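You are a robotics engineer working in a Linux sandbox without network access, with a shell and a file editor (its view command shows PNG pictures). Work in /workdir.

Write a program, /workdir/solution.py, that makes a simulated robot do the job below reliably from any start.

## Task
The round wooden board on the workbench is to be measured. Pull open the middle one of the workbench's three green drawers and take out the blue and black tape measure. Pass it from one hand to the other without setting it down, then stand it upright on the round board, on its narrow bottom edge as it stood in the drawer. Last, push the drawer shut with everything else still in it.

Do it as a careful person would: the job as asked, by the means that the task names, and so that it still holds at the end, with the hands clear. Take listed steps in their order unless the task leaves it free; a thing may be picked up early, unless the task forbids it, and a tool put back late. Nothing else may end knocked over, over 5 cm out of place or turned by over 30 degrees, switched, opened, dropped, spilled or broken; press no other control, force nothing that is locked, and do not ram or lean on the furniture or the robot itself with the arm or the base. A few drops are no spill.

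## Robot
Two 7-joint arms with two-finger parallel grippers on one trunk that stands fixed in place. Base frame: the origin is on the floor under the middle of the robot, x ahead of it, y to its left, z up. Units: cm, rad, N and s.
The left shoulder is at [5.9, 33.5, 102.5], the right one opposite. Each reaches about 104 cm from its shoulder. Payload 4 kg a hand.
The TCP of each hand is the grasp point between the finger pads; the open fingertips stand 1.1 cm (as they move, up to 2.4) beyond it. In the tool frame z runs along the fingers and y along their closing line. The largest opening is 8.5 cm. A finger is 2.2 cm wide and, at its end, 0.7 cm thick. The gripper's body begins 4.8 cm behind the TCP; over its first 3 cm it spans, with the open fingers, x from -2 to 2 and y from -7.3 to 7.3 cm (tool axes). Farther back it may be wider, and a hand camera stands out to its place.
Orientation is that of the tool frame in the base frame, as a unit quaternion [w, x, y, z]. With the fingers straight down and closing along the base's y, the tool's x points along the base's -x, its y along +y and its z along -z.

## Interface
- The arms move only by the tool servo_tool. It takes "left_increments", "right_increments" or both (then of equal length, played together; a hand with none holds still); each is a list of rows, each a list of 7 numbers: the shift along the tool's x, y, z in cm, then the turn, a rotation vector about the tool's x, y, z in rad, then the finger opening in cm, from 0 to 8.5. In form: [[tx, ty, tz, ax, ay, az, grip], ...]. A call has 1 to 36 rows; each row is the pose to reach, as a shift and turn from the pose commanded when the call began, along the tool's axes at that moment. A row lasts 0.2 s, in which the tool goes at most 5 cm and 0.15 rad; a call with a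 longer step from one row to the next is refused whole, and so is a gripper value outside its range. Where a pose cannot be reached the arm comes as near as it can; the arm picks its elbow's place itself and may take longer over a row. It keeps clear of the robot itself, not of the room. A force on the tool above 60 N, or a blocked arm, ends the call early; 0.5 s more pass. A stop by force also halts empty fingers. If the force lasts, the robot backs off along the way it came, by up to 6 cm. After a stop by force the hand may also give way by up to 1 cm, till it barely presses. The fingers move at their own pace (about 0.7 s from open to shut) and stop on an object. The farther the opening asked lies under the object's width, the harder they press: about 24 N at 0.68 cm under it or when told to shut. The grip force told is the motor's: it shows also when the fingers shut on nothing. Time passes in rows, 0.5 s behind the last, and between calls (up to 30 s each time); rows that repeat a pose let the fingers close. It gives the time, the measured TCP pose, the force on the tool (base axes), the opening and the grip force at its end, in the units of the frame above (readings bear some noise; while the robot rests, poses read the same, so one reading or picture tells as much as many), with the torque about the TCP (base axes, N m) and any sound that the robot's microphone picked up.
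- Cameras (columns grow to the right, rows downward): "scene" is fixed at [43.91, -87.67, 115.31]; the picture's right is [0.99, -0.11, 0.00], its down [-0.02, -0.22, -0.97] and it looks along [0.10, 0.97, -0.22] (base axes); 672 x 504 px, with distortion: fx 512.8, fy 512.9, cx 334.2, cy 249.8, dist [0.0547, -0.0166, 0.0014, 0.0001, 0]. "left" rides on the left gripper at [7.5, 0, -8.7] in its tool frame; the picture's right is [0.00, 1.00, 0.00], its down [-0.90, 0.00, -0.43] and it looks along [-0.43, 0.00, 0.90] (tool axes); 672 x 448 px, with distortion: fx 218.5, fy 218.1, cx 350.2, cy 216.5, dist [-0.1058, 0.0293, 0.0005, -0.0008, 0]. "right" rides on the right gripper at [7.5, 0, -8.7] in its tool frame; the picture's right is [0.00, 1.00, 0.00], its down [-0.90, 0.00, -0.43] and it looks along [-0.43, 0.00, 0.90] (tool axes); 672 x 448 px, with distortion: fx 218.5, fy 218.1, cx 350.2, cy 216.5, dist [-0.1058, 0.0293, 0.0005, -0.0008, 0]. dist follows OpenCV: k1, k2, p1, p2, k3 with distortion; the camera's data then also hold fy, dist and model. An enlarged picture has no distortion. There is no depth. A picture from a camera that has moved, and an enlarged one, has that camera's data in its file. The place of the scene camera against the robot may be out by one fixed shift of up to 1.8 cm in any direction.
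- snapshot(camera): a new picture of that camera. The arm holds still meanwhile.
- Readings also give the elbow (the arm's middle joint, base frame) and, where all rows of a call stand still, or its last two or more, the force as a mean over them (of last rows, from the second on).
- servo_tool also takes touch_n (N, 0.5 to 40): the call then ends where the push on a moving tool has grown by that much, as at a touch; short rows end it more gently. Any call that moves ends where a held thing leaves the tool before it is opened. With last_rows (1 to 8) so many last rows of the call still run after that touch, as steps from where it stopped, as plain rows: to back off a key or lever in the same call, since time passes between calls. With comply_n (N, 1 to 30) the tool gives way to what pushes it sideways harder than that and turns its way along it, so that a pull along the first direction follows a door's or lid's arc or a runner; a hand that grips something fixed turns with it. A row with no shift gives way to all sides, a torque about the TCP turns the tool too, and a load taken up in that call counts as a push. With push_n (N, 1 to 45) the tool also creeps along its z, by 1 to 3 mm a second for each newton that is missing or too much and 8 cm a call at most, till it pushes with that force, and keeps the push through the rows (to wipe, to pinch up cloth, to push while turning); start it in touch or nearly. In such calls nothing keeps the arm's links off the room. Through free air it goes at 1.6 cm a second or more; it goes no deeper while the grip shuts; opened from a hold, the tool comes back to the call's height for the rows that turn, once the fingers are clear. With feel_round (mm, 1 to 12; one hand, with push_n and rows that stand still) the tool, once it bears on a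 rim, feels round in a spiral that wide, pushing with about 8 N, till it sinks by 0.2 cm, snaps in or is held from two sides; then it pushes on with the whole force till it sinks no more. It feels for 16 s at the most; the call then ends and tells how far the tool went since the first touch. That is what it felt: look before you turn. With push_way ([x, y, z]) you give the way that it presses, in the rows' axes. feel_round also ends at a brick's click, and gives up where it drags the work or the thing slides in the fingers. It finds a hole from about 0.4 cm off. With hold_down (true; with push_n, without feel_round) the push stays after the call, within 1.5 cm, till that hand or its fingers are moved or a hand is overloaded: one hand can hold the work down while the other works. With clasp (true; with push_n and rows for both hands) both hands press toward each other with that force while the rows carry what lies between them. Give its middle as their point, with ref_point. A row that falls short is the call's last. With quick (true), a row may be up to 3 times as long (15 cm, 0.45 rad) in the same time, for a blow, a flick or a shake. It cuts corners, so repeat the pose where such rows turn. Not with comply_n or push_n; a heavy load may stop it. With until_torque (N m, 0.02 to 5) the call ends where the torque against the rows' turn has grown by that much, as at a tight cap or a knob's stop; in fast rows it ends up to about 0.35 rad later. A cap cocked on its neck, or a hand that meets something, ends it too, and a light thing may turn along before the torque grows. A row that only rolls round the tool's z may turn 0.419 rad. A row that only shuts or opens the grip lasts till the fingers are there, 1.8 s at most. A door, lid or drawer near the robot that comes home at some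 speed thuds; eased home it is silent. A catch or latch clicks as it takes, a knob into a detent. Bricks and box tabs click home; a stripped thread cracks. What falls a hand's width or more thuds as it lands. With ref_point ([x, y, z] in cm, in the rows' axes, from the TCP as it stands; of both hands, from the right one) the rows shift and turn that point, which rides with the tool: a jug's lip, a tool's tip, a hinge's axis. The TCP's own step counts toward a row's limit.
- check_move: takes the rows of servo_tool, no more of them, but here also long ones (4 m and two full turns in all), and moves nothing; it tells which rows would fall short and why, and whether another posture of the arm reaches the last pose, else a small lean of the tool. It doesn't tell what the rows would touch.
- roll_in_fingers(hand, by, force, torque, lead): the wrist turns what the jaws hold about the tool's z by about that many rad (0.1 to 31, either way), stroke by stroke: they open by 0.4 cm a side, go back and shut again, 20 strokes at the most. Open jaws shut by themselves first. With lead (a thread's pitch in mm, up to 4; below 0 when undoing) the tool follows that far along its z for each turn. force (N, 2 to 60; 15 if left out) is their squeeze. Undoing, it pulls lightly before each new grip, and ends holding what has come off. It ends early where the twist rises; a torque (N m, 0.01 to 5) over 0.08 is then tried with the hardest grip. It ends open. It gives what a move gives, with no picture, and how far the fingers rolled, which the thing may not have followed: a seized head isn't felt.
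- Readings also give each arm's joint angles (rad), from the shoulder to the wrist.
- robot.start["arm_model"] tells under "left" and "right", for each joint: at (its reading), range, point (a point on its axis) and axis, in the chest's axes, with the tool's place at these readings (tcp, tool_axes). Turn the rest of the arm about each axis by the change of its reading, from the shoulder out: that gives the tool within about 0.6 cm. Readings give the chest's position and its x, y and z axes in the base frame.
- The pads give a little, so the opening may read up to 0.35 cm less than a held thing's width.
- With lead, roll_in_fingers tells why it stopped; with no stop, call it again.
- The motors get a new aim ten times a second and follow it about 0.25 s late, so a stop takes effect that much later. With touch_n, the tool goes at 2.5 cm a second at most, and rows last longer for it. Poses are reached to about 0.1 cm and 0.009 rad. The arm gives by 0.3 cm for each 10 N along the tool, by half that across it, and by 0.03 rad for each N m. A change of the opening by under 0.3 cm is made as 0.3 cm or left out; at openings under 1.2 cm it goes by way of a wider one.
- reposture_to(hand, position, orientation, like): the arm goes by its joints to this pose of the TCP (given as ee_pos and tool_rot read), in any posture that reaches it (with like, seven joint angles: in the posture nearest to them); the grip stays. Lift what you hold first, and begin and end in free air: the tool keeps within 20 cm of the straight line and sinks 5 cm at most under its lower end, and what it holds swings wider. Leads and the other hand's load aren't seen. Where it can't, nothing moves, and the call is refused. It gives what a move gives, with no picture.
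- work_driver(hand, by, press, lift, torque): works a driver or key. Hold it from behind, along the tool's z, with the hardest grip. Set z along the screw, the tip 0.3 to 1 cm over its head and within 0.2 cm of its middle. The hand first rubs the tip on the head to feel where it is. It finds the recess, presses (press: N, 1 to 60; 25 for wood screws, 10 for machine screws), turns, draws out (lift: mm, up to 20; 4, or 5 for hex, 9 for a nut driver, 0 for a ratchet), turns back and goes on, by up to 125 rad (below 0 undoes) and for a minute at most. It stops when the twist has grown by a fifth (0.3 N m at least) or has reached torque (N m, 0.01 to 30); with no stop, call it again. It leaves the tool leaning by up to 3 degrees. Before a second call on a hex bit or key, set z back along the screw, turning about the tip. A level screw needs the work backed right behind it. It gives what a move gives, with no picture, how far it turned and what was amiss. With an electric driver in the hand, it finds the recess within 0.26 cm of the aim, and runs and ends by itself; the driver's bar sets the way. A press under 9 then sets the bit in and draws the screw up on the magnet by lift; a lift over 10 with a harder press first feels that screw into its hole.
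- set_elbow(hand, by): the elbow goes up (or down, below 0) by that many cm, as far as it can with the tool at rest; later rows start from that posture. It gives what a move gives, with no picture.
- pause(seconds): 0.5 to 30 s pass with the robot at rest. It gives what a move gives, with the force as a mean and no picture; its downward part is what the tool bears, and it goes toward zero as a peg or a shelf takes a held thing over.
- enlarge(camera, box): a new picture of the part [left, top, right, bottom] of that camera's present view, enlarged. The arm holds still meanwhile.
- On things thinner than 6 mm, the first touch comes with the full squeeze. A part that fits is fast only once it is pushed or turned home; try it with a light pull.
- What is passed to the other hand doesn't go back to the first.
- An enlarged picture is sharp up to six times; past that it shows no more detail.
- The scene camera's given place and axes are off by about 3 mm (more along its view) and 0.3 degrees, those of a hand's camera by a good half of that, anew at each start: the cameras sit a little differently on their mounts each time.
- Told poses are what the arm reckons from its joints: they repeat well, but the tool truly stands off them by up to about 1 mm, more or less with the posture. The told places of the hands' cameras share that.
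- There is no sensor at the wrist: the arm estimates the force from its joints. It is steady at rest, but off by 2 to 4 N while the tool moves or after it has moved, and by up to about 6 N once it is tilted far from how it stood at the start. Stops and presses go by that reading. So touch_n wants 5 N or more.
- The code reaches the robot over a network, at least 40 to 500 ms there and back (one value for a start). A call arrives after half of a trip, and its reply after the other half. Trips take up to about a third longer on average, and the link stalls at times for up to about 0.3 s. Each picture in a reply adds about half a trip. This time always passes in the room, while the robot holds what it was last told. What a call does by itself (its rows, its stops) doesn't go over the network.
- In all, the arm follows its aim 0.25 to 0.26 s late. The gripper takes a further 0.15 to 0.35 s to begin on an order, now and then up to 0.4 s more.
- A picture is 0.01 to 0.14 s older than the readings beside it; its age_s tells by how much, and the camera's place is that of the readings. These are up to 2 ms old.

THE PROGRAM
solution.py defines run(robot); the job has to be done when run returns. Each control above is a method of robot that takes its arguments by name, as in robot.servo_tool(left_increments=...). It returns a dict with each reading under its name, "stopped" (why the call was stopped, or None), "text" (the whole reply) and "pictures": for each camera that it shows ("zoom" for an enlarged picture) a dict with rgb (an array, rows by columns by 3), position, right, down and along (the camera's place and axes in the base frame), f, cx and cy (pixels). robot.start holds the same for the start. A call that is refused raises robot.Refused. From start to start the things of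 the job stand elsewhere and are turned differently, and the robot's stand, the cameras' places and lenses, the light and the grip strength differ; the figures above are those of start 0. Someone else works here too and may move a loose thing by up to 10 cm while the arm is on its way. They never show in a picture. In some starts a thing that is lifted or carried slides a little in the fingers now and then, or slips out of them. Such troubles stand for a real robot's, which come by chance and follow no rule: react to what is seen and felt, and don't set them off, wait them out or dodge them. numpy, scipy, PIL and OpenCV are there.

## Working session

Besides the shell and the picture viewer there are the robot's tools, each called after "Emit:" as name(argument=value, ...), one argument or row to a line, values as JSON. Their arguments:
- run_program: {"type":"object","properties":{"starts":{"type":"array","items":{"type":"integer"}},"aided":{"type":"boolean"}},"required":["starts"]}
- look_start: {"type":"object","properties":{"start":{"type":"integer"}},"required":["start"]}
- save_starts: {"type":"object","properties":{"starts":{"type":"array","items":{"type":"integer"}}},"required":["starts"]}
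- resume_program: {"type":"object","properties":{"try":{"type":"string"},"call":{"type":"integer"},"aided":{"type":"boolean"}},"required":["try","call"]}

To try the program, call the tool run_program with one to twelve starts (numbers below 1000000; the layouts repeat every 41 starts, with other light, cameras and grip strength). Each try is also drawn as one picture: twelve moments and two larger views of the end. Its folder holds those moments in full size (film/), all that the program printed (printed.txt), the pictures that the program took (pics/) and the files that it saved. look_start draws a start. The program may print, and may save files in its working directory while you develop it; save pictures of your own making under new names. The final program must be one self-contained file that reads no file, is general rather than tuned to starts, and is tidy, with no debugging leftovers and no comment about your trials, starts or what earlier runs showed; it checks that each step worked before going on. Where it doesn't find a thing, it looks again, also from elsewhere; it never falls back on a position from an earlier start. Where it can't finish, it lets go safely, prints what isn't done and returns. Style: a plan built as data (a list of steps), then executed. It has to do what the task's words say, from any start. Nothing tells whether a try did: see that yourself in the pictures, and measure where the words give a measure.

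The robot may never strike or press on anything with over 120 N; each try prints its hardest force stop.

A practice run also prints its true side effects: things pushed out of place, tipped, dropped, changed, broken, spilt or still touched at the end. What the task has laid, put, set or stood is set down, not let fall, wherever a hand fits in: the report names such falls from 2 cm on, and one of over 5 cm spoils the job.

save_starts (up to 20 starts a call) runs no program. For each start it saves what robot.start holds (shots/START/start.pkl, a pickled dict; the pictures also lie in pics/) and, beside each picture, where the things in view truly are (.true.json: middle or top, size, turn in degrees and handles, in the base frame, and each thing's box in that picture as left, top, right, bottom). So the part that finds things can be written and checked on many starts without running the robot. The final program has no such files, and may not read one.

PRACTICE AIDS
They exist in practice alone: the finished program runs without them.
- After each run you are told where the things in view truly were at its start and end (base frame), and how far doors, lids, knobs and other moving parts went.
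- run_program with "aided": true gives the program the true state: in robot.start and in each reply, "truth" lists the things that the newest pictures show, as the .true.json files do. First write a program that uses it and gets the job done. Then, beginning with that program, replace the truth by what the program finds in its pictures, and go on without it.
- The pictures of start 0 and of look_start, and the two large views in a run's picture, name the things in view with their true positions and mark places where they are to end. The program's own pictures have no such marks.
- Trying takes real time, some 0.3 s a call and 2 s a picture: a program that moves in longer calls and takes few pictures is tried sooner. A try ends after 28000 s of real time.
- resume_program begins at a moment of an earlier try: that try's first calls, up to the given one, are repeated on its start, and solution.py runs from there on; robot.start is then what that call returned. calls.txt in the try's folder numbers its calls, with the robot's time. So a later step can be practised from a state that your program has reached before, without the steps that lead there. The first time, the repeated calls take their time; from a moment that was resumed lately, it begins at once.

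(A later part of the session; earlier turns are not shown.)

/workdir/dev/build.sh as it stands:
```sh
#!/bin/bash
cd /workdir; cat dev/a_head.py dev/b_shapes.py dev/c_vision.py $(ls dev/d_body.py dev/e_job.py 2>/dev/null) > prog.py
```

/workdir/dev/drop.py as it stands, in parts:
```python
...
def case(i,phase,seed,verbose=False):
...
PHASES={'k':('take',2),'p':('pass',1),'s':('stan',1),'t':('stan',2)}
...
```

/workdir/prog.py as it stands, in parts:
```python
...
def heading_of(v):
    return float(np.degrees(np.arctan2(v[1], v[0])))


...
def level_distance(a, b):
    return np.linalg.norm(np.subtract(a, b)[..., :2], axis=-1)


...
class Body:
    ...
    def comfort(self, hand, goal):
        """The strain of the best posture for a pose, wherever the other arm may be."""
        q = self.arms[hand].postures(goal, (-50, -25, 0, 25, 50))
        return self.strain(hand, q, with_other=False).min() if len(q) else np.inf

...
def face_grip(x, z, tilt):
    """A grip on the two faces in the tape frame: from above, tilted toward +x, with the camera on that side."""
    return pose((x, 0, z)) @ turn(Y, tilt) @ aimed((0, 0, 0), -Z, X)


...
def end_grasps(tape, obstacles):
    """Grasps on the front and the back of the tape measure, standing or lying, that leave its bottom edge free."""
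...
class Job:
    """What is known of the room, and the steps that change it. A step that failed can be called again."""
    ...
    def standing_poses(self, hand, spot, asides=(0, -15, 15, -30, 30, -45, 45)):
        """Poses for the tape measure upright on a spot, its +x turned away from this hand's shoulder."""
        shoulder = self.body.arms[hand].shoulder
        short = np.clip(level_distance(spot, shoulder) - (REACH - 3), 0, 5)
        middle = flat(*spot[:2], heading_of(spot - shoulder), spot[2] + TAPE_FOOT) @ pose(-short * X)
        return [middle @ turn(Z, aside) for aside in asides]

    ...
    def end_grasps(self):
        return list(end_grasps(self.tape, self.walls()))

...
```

```bash
cd /workdir; cat dev/d_body.py; cat dev/mock.py dev/drop.py
```

```text
# ---------------------------------------------------------------- moving

FREE, CARRYING, CAREFUL = 3.5, 2.0, 0.8  # cm a row
WIDE_OPEN, MOST_ROWS = 8.5, 36
MARGIN = 0.15  # share of a comfortable distance that is kept from obstacles and from the joints' ends

Option = namedtuple("Option", "hand penalty poses detail", defaults=[None])
Route = namedtuple("Route", "cost option posture")


class Body:
    """The robot: its newest readings, its pictures, and moves that keep clear of the known obstacles."""

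    def __init__(self, robot):
        self.robot, self.readings = robot, robot.start
        self.arms = {hand: Arm(robot.start, hand) for hand in HANDS}
        self.orders = dict.fromkeys(HANDS, WIDE_OPEN)
        self.aims = {hand: self.pose(hand) for hand in HANDS}
        self.obstacles = {"trunk": (np.eye(4), TRUNK)}
        self.wood = {}
        self.least_margin = MARGIN

    def pose(self, hand):
        axes = Rotation.from_quat(np.roll(self.readings[hand + "_tool_rot"], -1)).as_matrix()
        return pose(self.readings[hand + "_ee_pos"], axes)

    def joints(self, hand):
        return np.array([self.readings[hand + "_joint angles"]], float)

    def opening(self, hand):
        return self.readings[hand + "_gripper_width"]

    def view(self, picture, camera):
        parts = [carry(self.pose(hand), part) for hand in HANDS
                 for part in fingers(round(self.opening(hand), 1)).parts + PALM.parts[:1]]
        return View(picture, camera, self.wood.get(camera)).hide(parts)

    def look(self, camera):
        return self.view(self.robot.snapshot(camera=camera)["pictures"][camera], camera)

    def look_closer(self, view, middle, radius):
        """An enlarged and newly exposed picture of a level circle; None if that is out of sight."""
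        pixels = view.pixels(middle + np.insert(circle(radius, 24), 2, 0, axis=1))
        pixels = np.clip(pixels[np.isfinite(pixels[:, 0])], 0, view.clear.shape[::-1]).astype(int)
        if not len(pixels) or np.ptp(pixels, axis=0).min() < 60:
            return None
        box = [*pixels.min(0).tolist(), *pixels.max(0).tolist()]
        return self.view(self.robot.enlarge(camera=view.camera, box=box)["pictures"]["zoom"], view.camera)

    def servo(self, hand, rows, **more):
        rows = [[*map(float, row), float(self.orders[hand])] for row in rows]
        self.readings = self.robot.servo_tool(**{hand + "_increments": rows}, **more)

    def grip(self, hand, opening):
        """Open or shut the fingers; gives the opening that they reach."""
        self.orders[hand] = opening
        self.servo(hand, np.zeros((4, 6)))
        return self.opening(hand)

    def probe(self, hand, goal, pace, **more):
        """Go straight toward a pose till something stops the hand; gives the distance that is left."""
        for _ in range(3):
            way = as_row(inv(self.aims[hand]) @ goal)
            count = int(max(np.linalg.norm(way[:3]) / pace, np.linalg.norm(way[3:]) / min(0.13, 0.06 * pace))) + 1
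            self.servo(hand, np.outer(np.arange(1, count + 1)[:MOST_ROWS] / count, way), **more)
            self.aims[hand] = self.pose(hand)
            if self.readings["stopped"] or count <= MOST_ROWS:
                break
        left = gap(self.pose(hand), goal)[0]
        # Rows count from the commanded pose, and a loaded arm stays a little behind it.
        if np.linalg.norm(self.readings[hand + "_force"]) > 6 and left < 1.2 and not self.readings["stopped"]:
            self.aims[hand] = goal
        return left

    def move(self, hand, goal, pace=FREE):
        if self.probe(hand, goal, pace) > 1.2 or gap(self.pose(hand), goal)[1] > 0.08:
            raise Failed(f"the {hand} hand did not get through: {self.readings['stopped'] or 'out of reach'}")

    def swing(self, hand, posture):
        """Go to a posture by the joints, in short stretches."""
        start = self.joints(hand)[0]
        for q in np.linspace(start, posture, int(np.abs(posture - start).max() / 1.3) + 2)[1:]:
            T = self.arms[hand].forward(q[None])[0][0]
            self.readings = self.robot.reposture_to(
                hand=hand, position=T[:3, 3].tolist(), like=q.tolist(),
                orientation=np.roll(Rotation.from_matrix(T[:3, :3]).as_quat(), 1).tolist())
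            self.aims[hand] = self.pose(hand)
            if self.readings["stopped"] or np.abs(self.joints(hand) - q).max() > 0.4:
                raise Failed(f"the {hand} arm did not take the posture asked")

    def leaned_back(self, hand, T, degrees):
        """A tool pose with the wrist leaned toward the shoulder, which lengthens the reach."""
        across = unit(np.cross(T[:3, 3] - self.arms[hand].shoulder, Z))
        return pose(T[:3, 3], (turn(across, degrees) @ T)[:3, :3])

    def clearance(self, hand, q, with_hand=False, with_other=True):
        """How far the arm in these postures is from the obstacles and from the other arm."""
        count = None if with_hand else ARM_BALLS
        balls = self.arms[hand].balls(q)[:, :count]
        room = [box_distance(carry(inv(frame), balls), boxes) for name, (frame, boxes) in self.obstacles.items()
                if with_hand or name != "drawer"]
        if with_other:
            others = self.arms[OTHER[hand]].balls(self.joints(OTHER[hand]))[0]
            room.append((cdist(balls.reshape(-1, 3), others) - BALL_RADII).min(1).reshape(len(q), -1) - 1)
        return (np.min(room, 0) - BALL_RADII[:count]).min(1)

    def strain(self, hand, q, **checks):
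        """What postures cost for being near an obstacle, a joint's end or full stretch; infinite if too near."""
        arm = self.arms[hand]
        margins = np.array([self.clearance(hand, q, **checks) / 8, arm.slack(q) / 0.4, (np.abs(q[:, 3]) - 0.2) / 0.6])
        cost = (4 * ramp(margins, 1, 0) ** 2 + 15 * ramp(margins, MARGIN, 0)).sum(0)
        cost += ramp(np.abs(q[:, 5]), 0.4, 0) + ramp(arm.forward(q)[1][:, 3, 2], 125, 90)
        return np.where(margins.min(0) > self.least_margin, cost, np.inf)

    def comfort(self, hand, goal):
        """The strain of the best posture for a pose, wherever the other arm may be."""
        q = self.arms[hand].postures(goal, (-50, -25, 0, 25, 50))
        return self.strain(hand, q, with_other=False).min() if len(q) else np.inf

    def trace(self, hand, q, starts, ends, **checks):
        """Follow straight ways as the servo would; gives the postures at their ends and the worst strain on each."""
        ways = as_row(inv(starts) @ ends)
        count = int(max(np.linalg.norm(ways[:, :3], axis=1).max() / 5, np.linalg.norm(ways[:, 3:], axis=1).max() / 0.2)) + 1
        q, worst = q.copy(), np.zeros(len(q))
        for share in np.arange(1, count + 1) / count:
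            live = np.isfinite(worst)
            if live.any():
                q[live], miss = self.arms[hand].approach(q[live], starts[live] @ from_rows(share * ways[live]), 2)
                worst[live] = np.maximum(worst[live], np.where(miss < 5e-3, self.strain(hand, q[live], **checks), np.inf))
        return q, worst

    def routes(self, hand, options, straight=False, shared=np.inf):
        """The ways to run through the options' poses, cheapest first.

        The first pose is in free air and is reached straight or by a swing of the joints. The other arm is taken to
        stay where it is for so many of the poses as are shared.
        """
        if not options:
            return []
        poses, now = np.array([option.poses for option in options]), self.joints(hand)
        owners = np.arange(len(options))
        q, cost = self.trace(hand, now.repeat(len(options), 0), np.array([self.pose(hand)] * len(options)), poses[:, 0],
                             with_hand=not straight, with_other=shared > 0)
        if not straight:
            found = [self.arms[hand].postures(first) for first in poses[:, 0]]
            postures = np.vstack(found)
            swings = [self.strain(hand, now + share * (postures - now), with_hand=True, with_other=shared > 0)
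                      for share in np.linspace(0.05, 1, 20) if len(postures)]
            owners = np.append(owners, np.repeat(owners, [len(each) for each in found]))
            q, cost = np.vstack([q, postures]), np.append(cost, np.max(swings, 0) + 1 if swings else [])
        cost = 0.3 * cost + 0.2 * np.abs(q - now).max(1) + np.array([option.penalty for option in options])[owners]
        kept = np.flatnonzero(np.isfinite(cost))
        ends, worst = q[kept], np.zeros(len(kept))
        for stretch in range(1, poses.shape[1]):
            if not len(kept):
                return []
            ends, strain = self.trace(hand, ends, *poses[owners[kept], stretch - 1:stretch + 1].swapaxes(0, 1),
                                      with_other=shared > stretch)
            live = np.isfinite(strain)
            kept, ends, worst = kept[live], ends[live], np.maximum(worst, strain)[live]
        return sorted((Route(cost[k] + strain, options[owners[k]], q[k] if k >= len(options) else None)
                       for k, strain in zip(kept, worst)), key=lambda route: route.cost)

    def choose(self, options, **terms):
        """The routes of both hands through the options, cheapest first."""
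        routes = [route for hand in HANDS
                  for route in self.routes(hand, [option for option in options if option.hand == hand], **terms)]
        if not routes:
            raise Blocked("no clear way for the arm")
        return sorted(routes, key=lambda route: route.cost)

    def begin(self, options, **terms):
        """Take a hand to the first pose of the option that suits it best; gives that option."""
        for skipped in (0, 3, 6):
            _, option, posture = self.choose(options, **terms)[:skipped + 1][-1]
            with suppress(self.robot.Refused):
                if posture is None:
                    self.move(option.hand, option.poses[0])
                else:
                    self.swing(option.hand, posture)
                return option
        raise Blocked("the arm finds no way")

    def rise(self, hand):
        """Lift a hand straight up out of the drawer or off the bench."""
        for _ in range(4):
            if self.clearance(hand, self.joints(hand), with_hand=True, with_other=False)[0] > 1.5:
                return
            self.probe(hand, raised(self.pose(hand), 6), CARRYING)

    def make_way(self, hand, places):
        """Rest a hand high up on its own side, away from these places."""
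        def crowding(point):
            return 8 * ramp(level_distance(places, point).min(), 45, 15)

        self.rise(hand)
        if self.pose(hand)[2, 3] > 100 and crowding(self.pose(hand)[:3, 3]) < 1:
            return
        shoulder = self.arms[hand].shoulder
        rests = [flat(*shoulder[:2], np.sign(shoulder[1]) * outward) @ aimed((38, 0, 110), -Z, camera_side)
                 for outward in range(-20, 101, 20) for camera_side in (X, Y, -X, -Y)]
        self.orders[hand] = WIDE_OPEN
        self.begin([Option(hand, crowding(rest[:3, 3]), [rest]) for rest in rests])
# kinematic stand-in for the robot: checks the planning over layouts without the simulator
import sys,pickle,json,os,time,traceback
sys.path.insert(0,'/workdir')
import prog; prog._say=lambda *a:0; prog.fit_held=lambda v,t,h:h
from prog import *
np.set_printoptions(precision=2,suppress=True,linewidth=200)
TAPES={0:(9.9,12.8,178),2:(12.7,9.1,-2),4:(10.4,12.5,-155),5:(11.6,12.2,160),6:(10.4,11.5,-176),8:(16.5,4.9,91),9:(13,8.8,-177),10:(15.2,8.3,-89),12:(16.1,-7.3,93),17:(13.5,11.9,138),18:(11.2,12.2,-100)}
if os.path.exists('/workdir/dev/tapes.json'): TAPES.update({int(k):v for k,v in json.load(open('/workdir/dev/tapes.json')).items()})
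BOARDS={1:(73.5,-9.5),7:(93.5,-12.5),11:(87.6,.2),16:(93.5,-2.5),22:(86.5,-7.5),26:(71.3,48.3),35:(88,.5),39:(81,3.5)}
for i in range(41):
    f=f'/workdir/shots/{i}/pics/000_scene.true.json'
    if os.path.exists(f): BOARDS[i]=[t for t in json.load(open(f))['things'] if 'board' in t['name']][0]['centre'][:2]
    BOARDS[i]=np.array([*BOARDS[i],87.])
class Mock:
    class Refused(Exception): pass
    def __init__(s,i):
        s.start=pickle.load(open(f'/workdir/shots/{i}/start.pkl','rb')); s.arm={h:Arm(s.start,h) for h in HANDS}
        s.q={h:np.array([s.start[h+'_joint angles']]) for h in HANDS}; s.w={h:8.5 for h in HANDS}; s.t=0; s.n=0; s.job=None; s.log=[]; s.hist=[]
    def reply(s,stopped=None):
        s.n+=1
        if s.n>300: raise RuntimeError('budget')
        r={'stopped':stopped,'t':s.t}
        for h in HANDS:
            T=s.arm[h].forward(s.q[h])[0][0]; r[h+'_ee_pos']=T[:3,3]; r[h+'_tool_rot']=np.roll(Rotation.from_matrix(T[:3,:3]).as_quat(),1)
            r[h+'_joint angles']=s.q[h][0]; r[h+'_gripper_width']=s.w[h]; r[h+'_force']=[0,0,0]
        s.hist.append({h:s.q[h].copy() for h in HANDS})
        return r
    def servo_tool(s,left_increments=None,right_increments=None,touch_n=None,**more):
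        h='left' if left_increments else 'right'; rows=np.array(left_increments or right_increments); assert len(rows)<=36
        T0=s.arm[h].forward(s.q[h])[0][0]; s.t+=.5; st=None
        if touch_n in (6,14): rows=rows[:int(len(rows)*.6)]; st='force'
        for row in rows:
            q,miss=s.arm[h].approach(s.q[h],T0@from_rows(row[None,:6]),3); s.t+=.2
            if miss[0]>5e-3 or s.arm[h].slack(q)[0]<0: s.log.append(f'short {h} {q[0]}'); break
            s.q[h]=q
        g=rows[-1,6]; s.w[h]=g if g else (1.0 if (T0[2,3]<73.5 or 80<T0[2,3]<81) and s.w[h]<3.5 else 7.0 if s.w[h]==8.5 else 3.2 if s.w[h]>3 else s.w[h])
        return s.reply(st)
    def reposture_to(s,hand,position,orientation,like):
        s.t+=3.3*np.abs(s.q[hand]-like).max(); s.q[hand]=np.array([like]); return s.reply()
    def snapshot(s,camera):
        s.t+=.4; return {'pictures':{camera:s.start['pictures'][camera]}}
def one(i,tape,verbose=False):
    m=Mock(i); job=Job(m); m.job=job; t0=time.time(); notes=[]
    def see_tape(view,e=None):
        if job.hold is None: job.tape=job.drawer@flat(*tape,DRAWER_FLOOR+TAPE_FOOT)
        elif job.meeting is None: job.tape=job.tape if job.tape is not None else job.last_seen
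        else: job.tape=flat(*job.board[:2],0,BOARD_TOP+TAPE_FOOT)
        job.last_seen=job.tape; return True
    job.see_tape=see_tape; job.see_drawer=lambda *a:True; job.see_hold=lambda *a:np.zeros(2)
    def see_board(*a):
        job.board=BOARDS[i]; return True
    job.see_board=see_board
    routes=job.body.routes; best=[]
    def logged(hand,options,*a,**k):
        r=routes(hand,options,*a,**k)
        if options: best.append(f"{hand[0]}{r[0].cost:.1f}{'s' if r[0].posture is not None else ''}" if r else hand[0]+'-')
        return r
    job.body.routes=logged
    for name,step in PLAN:
        try:
            step(job); notes.append(step.__name__[:4]+':'+','.join(best)); best.clear()
            if step is Job.open_drawer: notes.append(f's={job.pulled():.0f}')
        except Failed as e:
            notes.append(f'FAILED {name}: {e} {best}')
            if verbose: traceback.print_exc()
            break
    print(i,tape,' '.join(notes[1:]),*m.log,f't={m.t:.0f} n={m.n} cpu={time.time()-t0:.0f}',flush=True)
    return m
if __name__=='__main__':
    keys=sorted(TAPES)
    for i in map(int,sys.argv[1:]): one(i,TAPES.get(i) or TAPES[keys[i%len(keys)]],len(sys.argv)==2)
# mock with a tracked tape measure and random drops: how often is the re-pick blocked?
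import sys,time,traceback
sys.path[:0]=['/workdir','/workdir/dev']
from mock import *
import prog
class World(Mock): 
    def __init__(s,i):
        super().__init__(i); s.tape=None; s.held={}; s.drop=None; s.dropped=None; s.order=[]
    def tool(s,h): return s.arm[h].forward(s.q[h])[0][0]
    def now(s):
        for h,(H,w) in s.held.items(): return s.tool(h)@H
        return s.tape
    def rest(s,T,att=None,spin=0,shift=(0,0)):
        p=T[:3,3]+(*shift,0); P=s.job.supports(p)
        if not P: raise RuntimeError('lost')
        level=P[0][2,3]
        if att is None: att=0 if T[2,2]>.7 else 1 if T[2,1]>0 else 2
        A,h=RESTING[att]; v=T[:3,0] if abs(T[2,0])<.9 else T[:3,1]
        return flat(p[0],p[1],heading_of(v)+spin,level+h)@A
    def servo_tool(s,left_increments=None,right_increments=None,touch_n=None,**more):
        h='left' if left_increments else 'right'; g=(left_increments or right_increments)[-1][6]; w0=s.w[h]
        if g>0 and h in s.held:
            T=s.now(); del s.held[h]
            if not s.held: s.tape=s.rest(T)
        before=s.tool(h)
        r=super().servo_tool(left_increments,right_increments,touch_n)
        if more:
            s.tape=s.rest(s.tool(h)@inv(before)@s.tape)
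            if s.order[-1]!='N'+h[0]: s.order.append('N'+h[0])
        if g==0 and s.now() is not None:
            H=inv(s.tool(h))@s.now()
            if h in s.held: s.w[h]=s.held[h][1]
            elif w0>1 and np.linalg.norm(H[:3,3])<6:
                w=3.2 if abs(H[1,1])>.8 else 7.1; s.held[h]=(centred(H),w); s.w[h]=w; s.order.append(h[0]+('' if w<4 else 'e'))
            elif s.w[h]!=1.0: s.w[h]=0.
            if s.drop and len(s.held)==1 and h in s.held and s.drop(s,h):
                s.drop=None; s.w[h]=0.; s.held={}
        r[h+'_gripper_width']=s.w[h]; return r
def case(i,phase,seed,verbose=False):
    rng=np.random.default_rng([i,seed]); m=World(i); job=Job(m); m.job=job; t0=time.time()
    def see_tape(view,e=None):
        if m.tape is None and not m.held: m.tape=job.drawer@flat(*TAPES[i],DRAWER_FLOOR+TAPE_FOOT)
        if not m.order: m.tape=job.drawer@flat(*TAPES[i],DRAWER_FLOOR+TAPE_FOOT)
        job.tape=m.tape.copy(); return True
    def see_board(*a): job.board=BOARDS[i]; return True
    job.see_tape=see_tape; job.see_board=see_board; job.see_drawer=lambda *a:True; job.see_hold=lambda *a:np.zeros(2)
    plain=job.carry; state={}
    def carrying(hand,goal,*a):
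        key=state['step'][:4]; state[key]=state.get(key,0)+1
        if (key,state[key])==phase and m.dropped is None:
            A=m.now(); B=goal@inv(m.tool(hand))@A
            for _ in range(50):
                share=rng.uniform(0,1); T=(A@from_rows(share*as_row(inv(A)@B)[None]))[0]; att=rng.choice([0,1,2],p=[.2,.4,.4])
                try: R=m.rest(T,att,rng.normal(0,25),rng.normal(0,2.5,2))
                except RuntimeError: continue
                x,y,z=carry(inv(job.bench),R[:3,3])
                if phase[0]=='take':
                    x0,y0,_=carry(inv(job.drawer),R[:3,3]); e=np.abs(carry(inv(job.drawer)@R,CASE)-(x0,y0,0)).max(0)
                    if z<80 and 6.2+e[0]<x0<20.8-e[0] and abs(y0)<15.9-e[1]: break
                elif z>85 and x>3.5 and abs(level_distance(R[:3,3],job.board)-BOARD_RADIUS)>3.5: break
            else: return plain(hand,goal,*a)
            m.dropped=f'({x:.0f},{y:.0f},{z:.0f}) h{heading_of((inv(job.bench)@R)[:3,0]):.0f} att{att}'
            job.body.probe(hand,T@inv(A)@m.tool(hand),2); m.held={}; m.tape=R; m.w[hand]=0.; job.body.readings=m.reply(); m.order.append('X')
        return plain(hand,goal,*a)
    job.carry=carrying; fails=[]; ok=True
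    for name,step in PLAN[:7]:
        job.body.least_margin=MARGIN; state['step']=name
        for _ in range(ATTEMPTS):
            try: step(job); break
            except Failed as e:
                fails.append(name[:4]+':'+type(e).__name__[0])
                if verbose: traceback.print_exc()
                if isinstance(e,Blocked): job.body.least_margin/=3
            except RuntimeError as e: fails.append(str(e)); ok=False; break
        else: ok=False
        if not ok: break
    print(i,phase,seed,'ok' if ok else 'FAIL',m.dropped,' '.join(m.order),' '.join(fails),*m.log[:2],f'n={m.n} cpu={time.time()-t0:.0f}',flush=True)
    return m
PHASES={'k':('take',2),'p':('pass',1),'s':('stan',1),'t':('stan',2)}
if __name__=='__main__':
    for a in sys.argv[1:]:
        i,p,seed=a.split(','); case(int(i),PHASES[p],int(seed),len(sys.argv)==2)
```

```bash
cd /workdir; export OMP_NUM_THREADS=1 OPENBLAS_NUM_THREADS=1; bash dev/build.sh; timeout 300 python3 dev/drop.py 10,t,0 2>&1 | tail -40; cat dev/inject.py; cat dev/trailer.py
```

```text
    return plain(hand,goal,*a)
  File "/workdir/prog.py", line 1298, in carry
    raise Failed(f"the tape measure slipped from the {hand} hand")
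prog.Failed: the tape measure slipped from the left hand
Traceback (most recent call last):
  File "/workdir/dev/drop.py", line 69, in case
    try: step(job); break
         ~~~~^^^^^
  File "/workdir/prog.py", line 1486, in stand_tape
    raise Failed("the tape measure does not stand on the board")
prog.Failed: the tape measure does not stand on the board
Traceback (most recent call last):
  File "/workdir/dev/drop.py", line 69, in case
    try: step(job); break
         ~~~~^^^^^
  File "/workdir/prog.py", line 1486, in stand_tape
    raise Failed("the tape measure does not stand on the board")
prog.Failed: the tape measure does not stand on the board
Traceback (most recent call last):
  File "/workdir/dev/drop.py", line 69, in case
    try: step(job); break
         ~~~~^^^^^
  File "/workdir/prog.py", line 1486, in stand_tape
    raise Failed("the tape measure does not stand on the board")
prog.Failed: the tape measure does not stand on the board
Traceback (most recent call last):
  File "/workdir/dev/drop.py", line 69, in case
    try: step(job); break
         ~~~~^^^^^
  File "/workdir/prog.py", line 1486, in stand_tape
    raise Failed("the tape measure does not stand on the board")
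prog.Failed: the tape measure does not stand on the board
Traceback (most recent call last):
  File "/workdir/dev/drop.py", line 69, in case
    try: step(job); break
         ~~~~^^^^^
  File "/workdir/prog.py", line 1486, in stand_tape
    raise Failed("the tape measure does not stand on the board")
prog.Failed: the tape measure does not stand on the board
10 ('stan', 2) 0 FAIL (36,-12,89) h-24 att1 r l X Nl stan:F stan:F stan:F stan:F stan:F stan:F n=247 cpu=44


# ---------------------------------------------------------------- injected drops (development only)
SCENES = None
_plain_carry = Job.carry


def _carry(job, hand, goal, *a):
    key = (_STATE["step"][:4])
    _STATE[key] = _STATE.get(key, 0) + 1
    scene = SCENES.get(round(job.body.robot.start["left_ee_pos"][0] * 100), [])
    for step, count, lean, *share in scene:
        if (step, count) == (key, _STATE[key]) and lean == 99:
            body = job.body
            now = body.pose(hand)
            body.probe(hand, (now @ from_rows(share[0] * as_row(inv(now) @ goal)[None]))[0], CARRYING)
            _say("INJECT pinch", scene, "at", carry(inv(job.bench), (body.pose(hand) @ job.hold)[:3, 3]), show=True)
            body.grip(hand, 3.6)
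            body.grip(hand, 0)
    _plain_carry(job, hand, goal, *a)
    for step, count, lean, *ahead in scene:
        if (step, count) == (key, _STATE[key]) and lean != 99:
            body = job.body
            if ahead:
                way = (job.board - goal[:3, 3]) * (1, 1, 0)
                goal = pose(ahead[0] * unit(way)) @ goal
                body.probe(hand, goal, CARRYING)
            tape = goal @ job.hold
            _say("INJECT", scene, "at", carry(inv(job.bench), tape[:3, 3]), show=True)
            if lean:
                sign = 1 if (tape[:3, 1] @ (body.arms[hand].shoulder - tape[:3, 3])) < 0 else -1
                body.probe(hand, tape @ turn(X, sign * lean) @ inv(job.hold), CARRYING)
            body.grip(hand, 7)
            body.probe(hand, raised(body.pose(hand), 4), CARRYING)
            body.grip(hand, 0)
            _plain_carry(job, hand, raised(goal, 4), *a)


Job.carry = _carry


# ================================================================ development wrapper
import pickle as _pickle
np.set_printoptions(precision=2, suppress=True, linewidth=200)
_LOG, _SHOTS, _STATE = [], [], {"truth": {}}
VERBOSE = False


def _say(*a, show=False):
    line = f"[{_STATE.get('n', 0)} {_STATE.get('t', 0):.0f}s] " + " ".join(map(str, a))
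    _LOG.append(line)
    if VERBOSE or show:
        print(line)


class _Proxy:
    def __init__(s, r):
        s.r, s.start, s.Refused, s.n = r, r.start, r.Refused, 0
        s.note(r.start)

    def note(s, reply):
        if reply.get("pictures"):
            _STATE["truth"] = {t["name"]: t for t in reply.get("truth", [])}

    def __getattr__(s, name):
        def call(**kw):
            s.n += 1
            _STATE["n"] = s.n
            if s.n > 260:
                raise RuntimeError("budget")
            try:
                reply = getattr(s.r, name)(**kw)
            except s.Refused as e:
                _say("REFUSED", name, str(e)[:150], show=True)
                raise
            _STATE["t"] = reply.get("t", _STATE.get("t", 0))
            s.note(reply)
            extra = [l for l in reply["text"].split("\n") if l and not l.startswith(("left_", "right_", "chest", "t:", "taken")) and "joints allow" not in l]
            if name in ("snapshot", "enlarge"):
                b = _STATE["job"].body
                _SHOTS.append(dict(n=s.n, cam=kw["camera"], pic={k: v for k, v in reply["pictures"][kw["camera"] if name == "snapshot" else "zoom"].items() if k != "rgb"}, truth=_STATE["truth"],
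                                   readings={k: v for k, v in b.readings.items() if k not in ("pictures", "arm_model")},
                                   known={k: np.copy(v) for k, v in vars(_STATE["job"]).items() if isinstance(v, np.ndarray)}, step=_STATE.get("step")))
            else:
                h = kw.get("hand") or ("left" if "left_increments" in kw else "right")
                _LOG.append(f"    {s.n} {name[:4]} {h[0]} p={np.array(reply[h + '_ee_pos'])} w={reply['left_gripper_width']},{reply['right_gripper_width']} G={reply[h + '_grip_force']} F={np.array(reply[h + '_force'])} q={np.array(reply[h + '_joint angles'])}")
                if extra:
                    _say(name[:4], h, " | ".join(extra)[:260], show=not ("touch_n" in kw and kw["touch_n"] in (6, 14)))
            return reply
        return call


def _true(name):
    return next((t for k, t in _STATE["truth"].items() if name in k), None)


def _tape_error(T):
    t = _true("tape")
    if t is None:
        return ""
    return f"err {(np.array(t['centre']) - T[:3, 3]) @ T[:3, :3]} yaw {(heading_of(T[:3, 0]) - t['yaw'] + 180) % 360 - 180:.0f} tilt {np.degrees(np.arccos(np.clip(T[2, 2], -1, 1))):.0f}/{t['tilt']}"


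def _hook(name, report):
    plain = getattr(Job, name)

    def hooked(job, *a, **k):
        before = None if job.hold is None else job.hold.copy()
        out = _STATE["out"] = plain(job, *a, **k)
        _say(name, report(job, before, *a))
        return out
    setattr(Job, name, hooked)


def _rel(job):
    if job.tape is None:
        return "NONE"
    T = inv(job.drawer) @ job.tape
    return f"{T[:3, 3]} {heading_of(T[:3, 0]):.0f} up={T[2, 2]:.0f} " + _tape_error(job.tape)


_hook("see_tape", lambda job, *a: _rel(job))
_hook("see_drawer", lambda job, *a: f"{_STATE['out']} s={job.pulled():.2f} " + (f"err {np.array(_true('drawer')['handles'][0][:2]) - job.drawer[:2, 3]}" if _true("drawer") else ""))
_hook("see_board", lambda job, before, view, share, *a: f"{_STATE['out']} {share} {job.board} " + (f"err {(np.array(_true('board')['centre']) - job.board)[:2]}" if _true("board") and job.board is not None else ""))
_hook("see_hold", lambda job, before, hand, *a: f"moved {as_row(inv(before) @ job.hold)[[0, 2, 4]] * (1, 1, 57.3)} " + _tape_error(job.body.pose(hand) @ job.hold) + " prior " + _tape_error(job.body.pose(hand) @ before))
_plain_init = Job.__init__


def _init(job, robot):
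    _STATE["job"] = job
    _plain_init(job, robot)


Job.__init__ = _init


def _named(name, step):
    def go(job, *a):
        _STATE["step"] = name
        _say("==", name)
        return step(job, *a)
    return go


PLAN = [(name, _named(name, step), *rest) for name, step, *rest in PLAN]
_plain_run = run


def run(robot):
    try:
        _plain_run(_Proxy(robot))
    finally:
        open("log.txt", "w").write("\n".join(_LOG) + "\n")
        _pickle.dump(_SHOTS, open("shots.pkl", "wb"))
```

```bash
cd /workdir; cat dev/c_vision.py
```

```text
# ---------------------------------------------------------------- seeing

class View:
    """A picture with its camera, the warmth that wood has for that camera, and the mask of what is not hidden."""

    def __init__(self, picture, camera, wood):
        self.rgb, self.camera, self.wood = picture["rgb"].astype(np.float32), camera, wood
        self.place = np.array(picture["position"], float)
        self.axes = np.array([picture["right"], picture["down"], picture["along"]], float)
        self.focal = np.array([picture["f"], picture.get("fy", picture["f"])], float)
        self.centre = np.array([picture["cx"], picture["cy"]], float)
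        self.lens = np.array(picture.get("dist", np.zeros(5)), float)
        self.clear = np.ones(self.rgb.shape[:2], np.float32)

    def hide(self, bodies):
        """Leave out what lies behind convex bodies, each given by its corners."""
        hidden = np.zeros_like(self.clear)
        for corners in bodies:
            pixels = self.pixels(corners)
            pixels = pixels[np.isfinite(pixels[:, 0])]
            if len(pixels) > 2:
                fill(hidden, pixels, 1)
        self.clear *= 1 - cv2.dilate(hidden, np.ones((5, 5), np.uint8))
        return self

    def pixels(self, points):
        local = (points - self.place) @ self.axes.T
        ahead = local[..., 2] > 0.3 * np.linalg.norm(local, axis=-1)
        x, y = np.moveaxis(local[..., :2] / np.where(ahead, local[..., 2], np.nan)[..., None], -1, 0)
        k1, k2, p1, p2, k3 = self.lens
        r = x * x + y * y
        radial = 1 + r * (k1 + r * (k2 + r * k3))
        bent = np.stack([x * radial + 2 * p1 * x * y + p2 * (r + 2 * x * x),
                         y * radial + 2 * p2 * x * y + p1 * (r + 2 * y * y)], -1)
        return bent * self.focal + self.centre

    def at_height(self, pixel, height):
        """Where the ray through a pixel meets a level plane."""
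        matrix = np.array([[self.focal[0], 0, self.centre[0]], [0, self.focal[1], self.centre[1]], [0, 0, 1]])
        straight = cv2.undistortPoints(np.array([[pixel]], float), matrix, self.lens)[0, 0]
        ray = np.append(straight, 1) @ self.axes
        return self.place + ray * (height - self.place[2]) / min(ray[2], -1e-3)

    def sample(self, layer, points):
        """The values of an image layer at points in space; nan where they are out of sight."""
        where = np.nan_to_num(np.moveaxis(self.pixels(points), -1, 0)[::-1], nan=-9)
        return np.where(map_coordinates(self.clear, where, order=1) > 0.99, map_coordinates(layer, where, order=1), np.nan)

    def smooth(self, sigma):
        return np.moveaxis(cv2.GaussianBlur(self.rgb, (0, 0), sigma), -1, 0)

    def warmth(self):
        red, _, blue = self.smooth(0.7)
        return np.log((red + 6) / (blue + 6))

    def tones(self):
        """Warmth (0 for wood, about -0.4 for grey, lower for blue) and lightness (1 for lit wood) of each pixel."""
        warmth, light = self.warmth(), self.smooth(0.7).sum(0)
        wood = np.percentile(warmth[light >= np.percentile(light, 75)], 65)
        if self.wood is not None:
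            wood = np.clip(wood, self.wood - 0.02, self.wood + 0.12)
        return warmth - wood, light / np.percentile(light, 90)


def fill(image, pixels, value):
    hull = cv2.convexHull(np.round(np.clip(pixels, -2000, 3000) * 16).astype(np.int32))
    cv2.fillConvexPoly(image, hull, value, cv2.LINE_8, 4)


def ramp(values, low, high):
    return np.clip((values - low) / (high - low), 0, 1)


def climb(score, steps, evaluations=250):
    """The offsets from zero that give the best score, and that score."""
    steps = np.array(steps, float)
    best = np.zeros(len(steps))
    for size in (1.0, 0.4):
        found = minimize(lambda x: -score(x * steps), best, method="Nelder-Mead",
                         options={"initial_simplex": best + size * np.eye(len(steps) + 1, len(steps), -1),
                                  "maxfev": evaluations // 2, "xatol": 0.02, "fatol": np.inf})
        best = found.x
    return best * steps, -found.fun


def level_grid(xs, ys, height):
    return np.stack(np.broadcast_arrays(xs[:, None], ys[None, :], height), -1).astype(float)


def sight_bench(views):
    """A rough bench frame from the outline of its bright wooden top, or None."""
    cells = np.arange(-150.0, 151.0)
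    votes = []
    for view in views:
        red, green, blue = view.smooth(1.5)
        warmth = view.sample((red + green) / 2 - blue, level_grid(cells, cells, BENCH_TOP))
        near = np.linalg.norm(level_grid(cells, cells, BENCH_TOP) - view.place, axis=-1) < 4 * (view.place[2] - BENCH_TOP)
        wood = np.percentile(((red + green) / 2 - blue)[view.clear > 0], 95)
        votes.append(np.where(near, np.nan_to_num(2 * ramp(warmth, 0.45 * wood, 0.7 * wood) - 1), 0))
    seen = np.clip(np.sum(votes, 0), -1, 1).astype(np.float32)
    half, deep, rim = int(BENCH_HALF), 18, 12
    outline = -np.ones((rim + deep, 2 * (half + rim)), np.float32)
    outline[rim:, rim:-rim] = 1
    best, frame = 0.25 * outline.size, None
    for heading in np.arange(-100, 101, 1.5):
        turned = cv2.warpAffine(seen, cv2.getRotationMatrix2D((150, 150), -heading, 1), seen.shape)
        match = cv2.matchTemplate(turned[155:], outline, cv2.TM_CCORR)
        row, column = np.unravel_index(match.argmax(), match.shape)
        if match[row, column] > best:
            best = match[row, column]
            frame = turn(Z, heading) @ pose((row + 4.5 + rim - BENCH_EDGE, column - 150.5 + rim + half, 0))
    return frame


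def bench_warmth(view, bench):
    """The warmth of the bench top in a picture; None if too little of it shows."""
    values = view.sample(view.warmth(), carry(bench, level_grid(np.arange(3, 30), np.arange(-60, 60), BENCH_TOP)))
    return np.nanmedian(values) if np.isfinite(values).sum() > 200 else None


def marks(start, end, bright_side=(0, 0, 0)):
    """Points along an edge with its bright side, or along a bright bar: rows of point, direction and bright side."""
    points = np.linspace(start, end, int(np.clip(np.linalg.norm(np.subtract(end, start)) * 2, 5, 50)))
    return np.stack(np.broadcast_arrays(points, unit(np.subtract(end, start)), np.array(bright_side, float)), 1)


def handle_marks(y):
    return np.vstack([marks((0, y - 4.5, HANDLE_HEIGHT), (0, y + 4.5, HANDLE_HEIGHT))]
                     + [marks((0.8, y + end, HANDLE_HEIGHT), (3, y + end, HANDLE_HEIGHT))[k:k + 1].repeat(2, 0)
                        for end in (-5.4, 5.4) for k in range(5)])


HANDLE_MARKS = [handle_marks(y) for y in (0, -HANDLE_SPACING, HANDLE_SPACING)]
BENCH_MARKS = np.vstack([marks((BENCH_EDGE, -55, BENCH_TOP), (BENCH_EDGE, 55, BENCH_TOP), X), *HANDLE_MARKS])
DRAWER_MARKS = np.vstack([HANDLE_MARKS[0], marks((3.4, -17, PANEL_TOP), (3.4, 17, PANEL_TOP), X),
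                          marks((6, 17.1, DRAWER_RIM), (19, 17.1, DRAWER_RIM), -Y),
                          marks((6, -17.1, DRAWER_RIM), (19, -17.1, DRAWER_RIM), Y)])


def contrast(view, light, frame, rows, width):
    """How well the marks, placed by a frame, stand out in a picture: 0 to 1 for each, nan where unseen."""
    points = carry(frame, rows[:, 0])
    along, bright = rows[:, 1] @ frame[:3, :3].T, rows[:, 2] @ frame[:3, :3].T
    across = unit(np.cross(along, points - view.place))
    bar = ~bright.any(1)
    across *= np.where(bar, 0.7 + width, width * np.sign((across * bright).sum(1)))[:, None]
    middle, ahead, behind = view.sample(light, np.stack([points, points + across, points - across]))
    return np.tanh(np.where(bar, middle - np.maximum(ahead, behind), ahead - behind))


def log_light(view, sigma):
    return np.log(view.smooth(sigma).mean(0) + 8)


def fit_marks(views, frame, rows, span_x, span_y):
    """The frame near the given one that lays the marks best onto the pictures."""
    def score(lights, width, trial):
        return sum(np.nansum(contrast(view, light, trial, rows, width)) for view, light in zip(views, lights))

    lights = [log_light(view, 1.5) for view in views]
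    shifts = product(np.arange(-span_x, span_x + 0.1, 0.5), np.arange(-span_y, span_y + 0.1, 0.5))
    frame = max((frame @ flat(x, y, 0) for x, y in shifts), key=lambda trial: score(lights, 0.7, trial))
    for sigma, width, step in ((1.5, 0.7, 0.7), (0.8, 0.25, 0.2)):
        lights = [log_light(view, sigma) for view in views]
        frame = frame @ flat(*climb(lambda d: score(lights, width, frame @ flat(*d)), [step] * 3, 160)[0])
    return frame


def marks_show(views, frame, rows):
    """The mean contrast of the marks in the view that shows them best; 0 if none shows most of them."""
    values = [contrast(view, log_light(view, 0.8), frame, rows, 0.4) for view in views]
    return max([np.nanmean(v) for v in values if np.isfinite(v).mean() > 0.6], default=0.0)


def sight_board(view, bench, least_share, near=None):
    """The middle of the round board's top, found as a disc that is redder than the bench round it, or None."""
    cell = 0.4
    grid = carry(bench, level_grid(np.arange(-6, 72, cell), np.arange(-BENCH_HALF, BENCH_HALF, cell), BOARD_TOP))
    red, green, _ = view.smooth(0.8)
    warmth, light = view.tones()
    redness = view.sample(np.log((red + 6) / (green + 6)) - 0.25 * warmth, grid)
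    wooden = view.sample(ramp(warmth, -0.3, -0.15) * ramp(light, 0.35, 0.5), grid) > 0.9
    glaring = view.sample(red, grid) > 248
    if (wooden & ~glaring).sum() < 2000:
        return None
    redness -= np.median(redness[wooden & ~glaring])
    wooden &= redness < 0.2
    reach = int(13 / cell)
    radius = cell * np.hypot(*np.mgrid[-reach:reach + 1, -reach:reach + 1])
    zones = (radius < BOARD_RADIUS, (radius > BOARD_RADIUS) & (radius < 12.5))

    def shares(layer):
        return [cv2.filter2D(layer, -1, zone / zones[0].sum(), borderType=cv2.BORDER_CONSTANT) for zone in zones]

    best, middle = 0, None
    for level in (0.02, 0.035, 0.05, 0.07):
        known = wooden & (~glaring | (redness > level))
        inside_seen, around_seen = shares(known * 1.0)
        inside, around = shares(np.where(known, 2 * ramp(redness, 0.6 * level, 1.4 * level) - 1, 0))
        fits = (inside_seen > least_share) & (inside > 0.6 * inside_seen) & (around < -0.5 * around_seen)
        score = np.where(fits & (near is None or level_distance(grid, near) < 16), inside - 0.5 * around, 0)
        if score.max() > best:
            best, middle = score.max(), grid.reshape(-1, 3)[score.argmax()]
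    return middle


def blueness(view):
    return ramp(view.tones()[0], -0.55, -0.8)


class TapeMatch:
    """Scores poses of the tape measure by drawing it into a picture and comparing the colours."""

    def __init__(self, view, near):
        self.view = view
        middle = np.nan_to_num(view.pixels(near), nan=-999)
        reach = 9 * view.focal[0] / ((near - view.place) @ view.axes[2])
        size = np.array(view.clear.shape[::-1])
        self.corner, end = (np.clip(middle + side * abs(reach), 0, size).astype(int) for side in (-1, 1))
        self.window = np.s_[self.corner[1]:end[1], self.corner[0]:end[0]]
        self.scale = 200 / max(2 * abs(reach), 1)
        warmth, light = view.tones()
        is_blue = blueness(view)
        other = np.maximum(ramp(warmth, -0.28, -0.14) * ramp(light, 0.22, 0.36), ramp(light, 0.85, 1.0)) * (1 - is_blue)
        dark = 1 - is_blue - other
        gains = [dark - other - is_blue, 3 * is_blue - other, 1 - 2 * is_blue, is_blue, np.ones_like(dark)]
        self.empty = min(end - self.corner) < 8
        if not self.empty:
            self.case, self.blue, self.badge, self.is_blue, self.clear = (
                cv2.resize((gain * view.clear)[self.window], None, fx=self.scale, fy=self.scale,
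                           interpolation=cv2.INTER_AREA if self.scale < 1 else cv2.INTER_LINEAR) for gain in gains)

    def draw(self, T):
        """An image of the tape measure at a pose: 1 for the case, 2 for blue parts, 3 for the label or the clip."""
        eye = carry(inv(T), self.view.place)
        side = 1 if eye[1] > 0 else -1
        parts = [(REELS[-side], 2), (CASE, 1)]
        parts.insert(2 if (eye - BUTTON.mean(0)) @ (0.65, 0, 0.76) > 0 else 0, (BUTTON, 2))
        parts += [(REELS[side], 2), (BADGES[side], 3)] if abs(eye[1]) > TAPE_WIDTH / 2 else []
        parts.insert(0, (REELS[side], 2))
        image = np.zeros(self.case.shape, np.uint8)
        pixels = self.view.pixels(carry(T, np.vstack([corners for corners, _ in parts])))
        pixels = np.nan_to_num((pixels - self.corner + 0.5) * self.scale - 0.5, nan=-99)
        for corners, kind in parts:
            fill(image, pixels[:len(corners)], kind)
            pixels = pixels[len(corners):]
        return image

    def score(self, T):
        if self.empty:
            return 0.0
        image = self.draw(T)
        return float(self.case[image == 1].sum() + self.blue[image == 2].sum() + 0.5 * self.badge[image == 3].sum())

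    def agreement(self, T):
        """The share of the drawn case that looks like it, and the overlap of drawn and seen blue."""
        if self.empty:
            return 0.0, 0.0
        image = self.draw(T)
        near = cv2.dilate(image, np.ones((15, 15), np.uint8)) > 0
        inner = (image == 1) & (cv2.erode(image, np.ones((9, 9), np.uint8)) > 0)
        case = (1 + self.case[inner].sum() / (self.clear[inner].sum() + 50)) / 2
        blue = 2 * self.is_blue[image == 2].sum() / (self.clear[image == 2].sum() + self.is_blue[near].sum() + 20)
        return float(case), float(blue)


def fit_resting(match, plane, T):
    """Shift and turn a tape measure, posed in the frame of the plane that it rests on, till it fits the picture best."""
    def moved(d):
        return plane @ pose(T[:3, 3] + (d[0], d[1], 0), turn(Z, d[2])[:3, :3] @ T[:3, :3])

    return moved(climb(lambda d: match.score(moved(d)), (0.5, 0.5, 8))[0])


def fit_held(views, tool, hold):
    """Slide and turn a held tape measure between the pads till it fits the pictures best; in the tool frame."""
    down = unit(tool[2, :3] * (-1, 0, -1))

    def moved(d):
        return pose(hold[:3, 3] + d[0] * down + d[1] * np.cross(down, Y), turn(Y, d[2])[:3, :3] @ hold[:3, :3])

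    def score(d):
        return sum(match.score(tool @ moved(d)) for match in matches) - 30 * np.sum(np.square(d / (1.5, 1, 10)))

    matches = [TapeMatch(view, (tool @ hold)[:3, 3]) for view in views]
    trials = product(np.arange(-3, 5.6, 0.5), np.arange(-2, 2.1, 0.5), np.arange(-48, 49, 12))
    rough = max(np.array(list(trials)), key=score)
    fitted = moved(rough + climb(lambda d: score(rough + d), (0.3, 0.3, 5))[0])
    return fitted if min(match.agreement(tool @ fitted)[0] for match in matches) > 0.7 else hold


RESTING = [(np.eye(4), TAPE_FOOT), (turn(X, 90), TAPE_WIDTH / 2), (turn(X, -90), TAPE_WIDTH / 2)]


def blue_spots(view, supports):
    """For each of the bluest things in a picture, the planes that it may rest on."""
    blue = cv2.GaussianBlur(blueness(view) * view.clear, (0, 0), view.focal[0] / 25)
    for _ in range(6):
        row, column = np.unravel_index(blue.argmax(), blue.shape)
        if blue[row, column] < 0.015:
            return
        cv2.circle(blue, (int(column), int(row)), int(view.focal[0] / 5), 0, -1)
        for level in (DRAWER_FLOOR, BENCH_TOP):
            yield [plane for plane in supports(view.at_height((column, row), level + 4)) if abs(plane[2, 3] - level) < 5]


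def sight_tape(view, supports, expected=None):
    """The pose of the tape measure at rest, or None; supports(point) gives the planes that it may rest on there."""
    shifts = list(product(np.linspace(-2.4, 2.4, 7), repeat=2))
    for planes in filter(None, ([] if expected is None else supports(expected), *blue_spots(view, supports))):
        match, fits = TapeMatch(view, carry(planes[0], 4 * Z)), []
        for plane, (attitude, height) in product(planes, RESTING):
            def score(T):
                return match.score(plane @ T)

            trials = [max((flat(x, y, heading, height) @ attitude for x, y in shifts), key=score)
                      for heading in range(0, 360, 20)]
            fits += [fit_resting(match, plane, T) for T in sorted(trials, key=score)[-5:]]
        T = max(fits, key=match.score)
        case, blue = match.agreement(T)
        if case > 0.75 and blue > 0.3 and supports(T[:3, 3]):
            return T
    return None
```

```bash
cd /workdir; export OMP_NUM_THREADS=1 OPENBLAS_NUM_THREADS=1; cat > t14.py <<'E'
import sys
sys.path[:0]=['/workdir','/workdir/dev']
import drop, prog
from prog import *
plain=Job.nudge
n=[0]
def nudge(job,hand):
    sh=job.body.arms[hand].shoulder
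    print('nudge',hand,'tape',job.tape[:3,3],'dist',level_distance(job.tape[:3,3],sh),'board',job.board,level_distance(job.board,sh),'z head',heading_of(job.tape[:3,2]),'to sh',heading_of(sh-job.tape[:3,3]), 'margin',job.body.least_margin)
    gs=job.end_grasps()
    print([(round(g.flaw,1),round(float(job.body.comfort(hand,g.hover)),1),round(float(job.body.comfort(hand,g.entry)),1)) for g in gs])
    print('stand',[round(float(job.body.comfort(hand,s@face_grip(0,0,-55))),1) for s in job.standing_poses(hand,job.board)])
    n[0]+=1
    if n[0]>3: raise SystemExit
    plain(job,hand)
Job.nudge=nudge
i,p,s=sys.argv[1].split(',')
drop.case(int(i),drop.PHASES[p],int(s))
E
timeout 300 python3 t14.py 10,t,0
```

```text
nudge left tape [92.18  0.29 88.6 ] dist 92.3657138847537 board [92.1  1.2 87. ] 91.9717769364891 z head -114.46687616234345 to sh 158.90898196736168 margin 0.15
[(2.5, inf, inf), (2.0, inf, inf), (1.5, inf, inf), (1.9, inf, inf), (2.2, inf, inf)]
stand [0.3, 0.2, 0.2, 1.2, 1.1, inf, inf]
nudge left tape [92.18  0.29 88.6 ] dist 92.36570923003032 board [92.1  1.2 87. ] 91.9717769364891 z head -149.11653281292905 to sh 158.90898175939986 margin 0.15
[(2.5, inf, inf), (2.0, inf, inf), (1.5, inf, inf), (1.9, inf, inf), (2.2, inf, inf)]
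stand [0.3, 0.2, 0.2, 1.2, 1.1, inf, inf]
nudge left tape [92.18  0.29 88.6 ] dist 92.36570351307965 board [92.1  1.2 87. ] 91.9717769364891 z head 174.50132756126686 to sh 158.90898144890105 margin 0.15
[(2.5, inf, inf), (2.0, inf, inf), (1.5, inf, inf), (1.9, inf, inf), (2.2, inf, inf)]
stand [0.3, 0.2, 0.2, 1.2, 1.1, inf, inf]
nudge left tape [92.18  0.29 88.6 ] dist 92.36569933057899 board [92.1  1.2 87. ] 91.9717769364891 z head 168.26438920433796 to sh 158.90898132439895 margin 0.15
[(2.5, inf, 2.1), (2.0, inf, inf), (1.5, inf, inf), (1.9, inf, inf), (2.2, inf, inf)]
stand [0.3, 0.2, 0.2, 1.2, 1.1, inf, inf]
```

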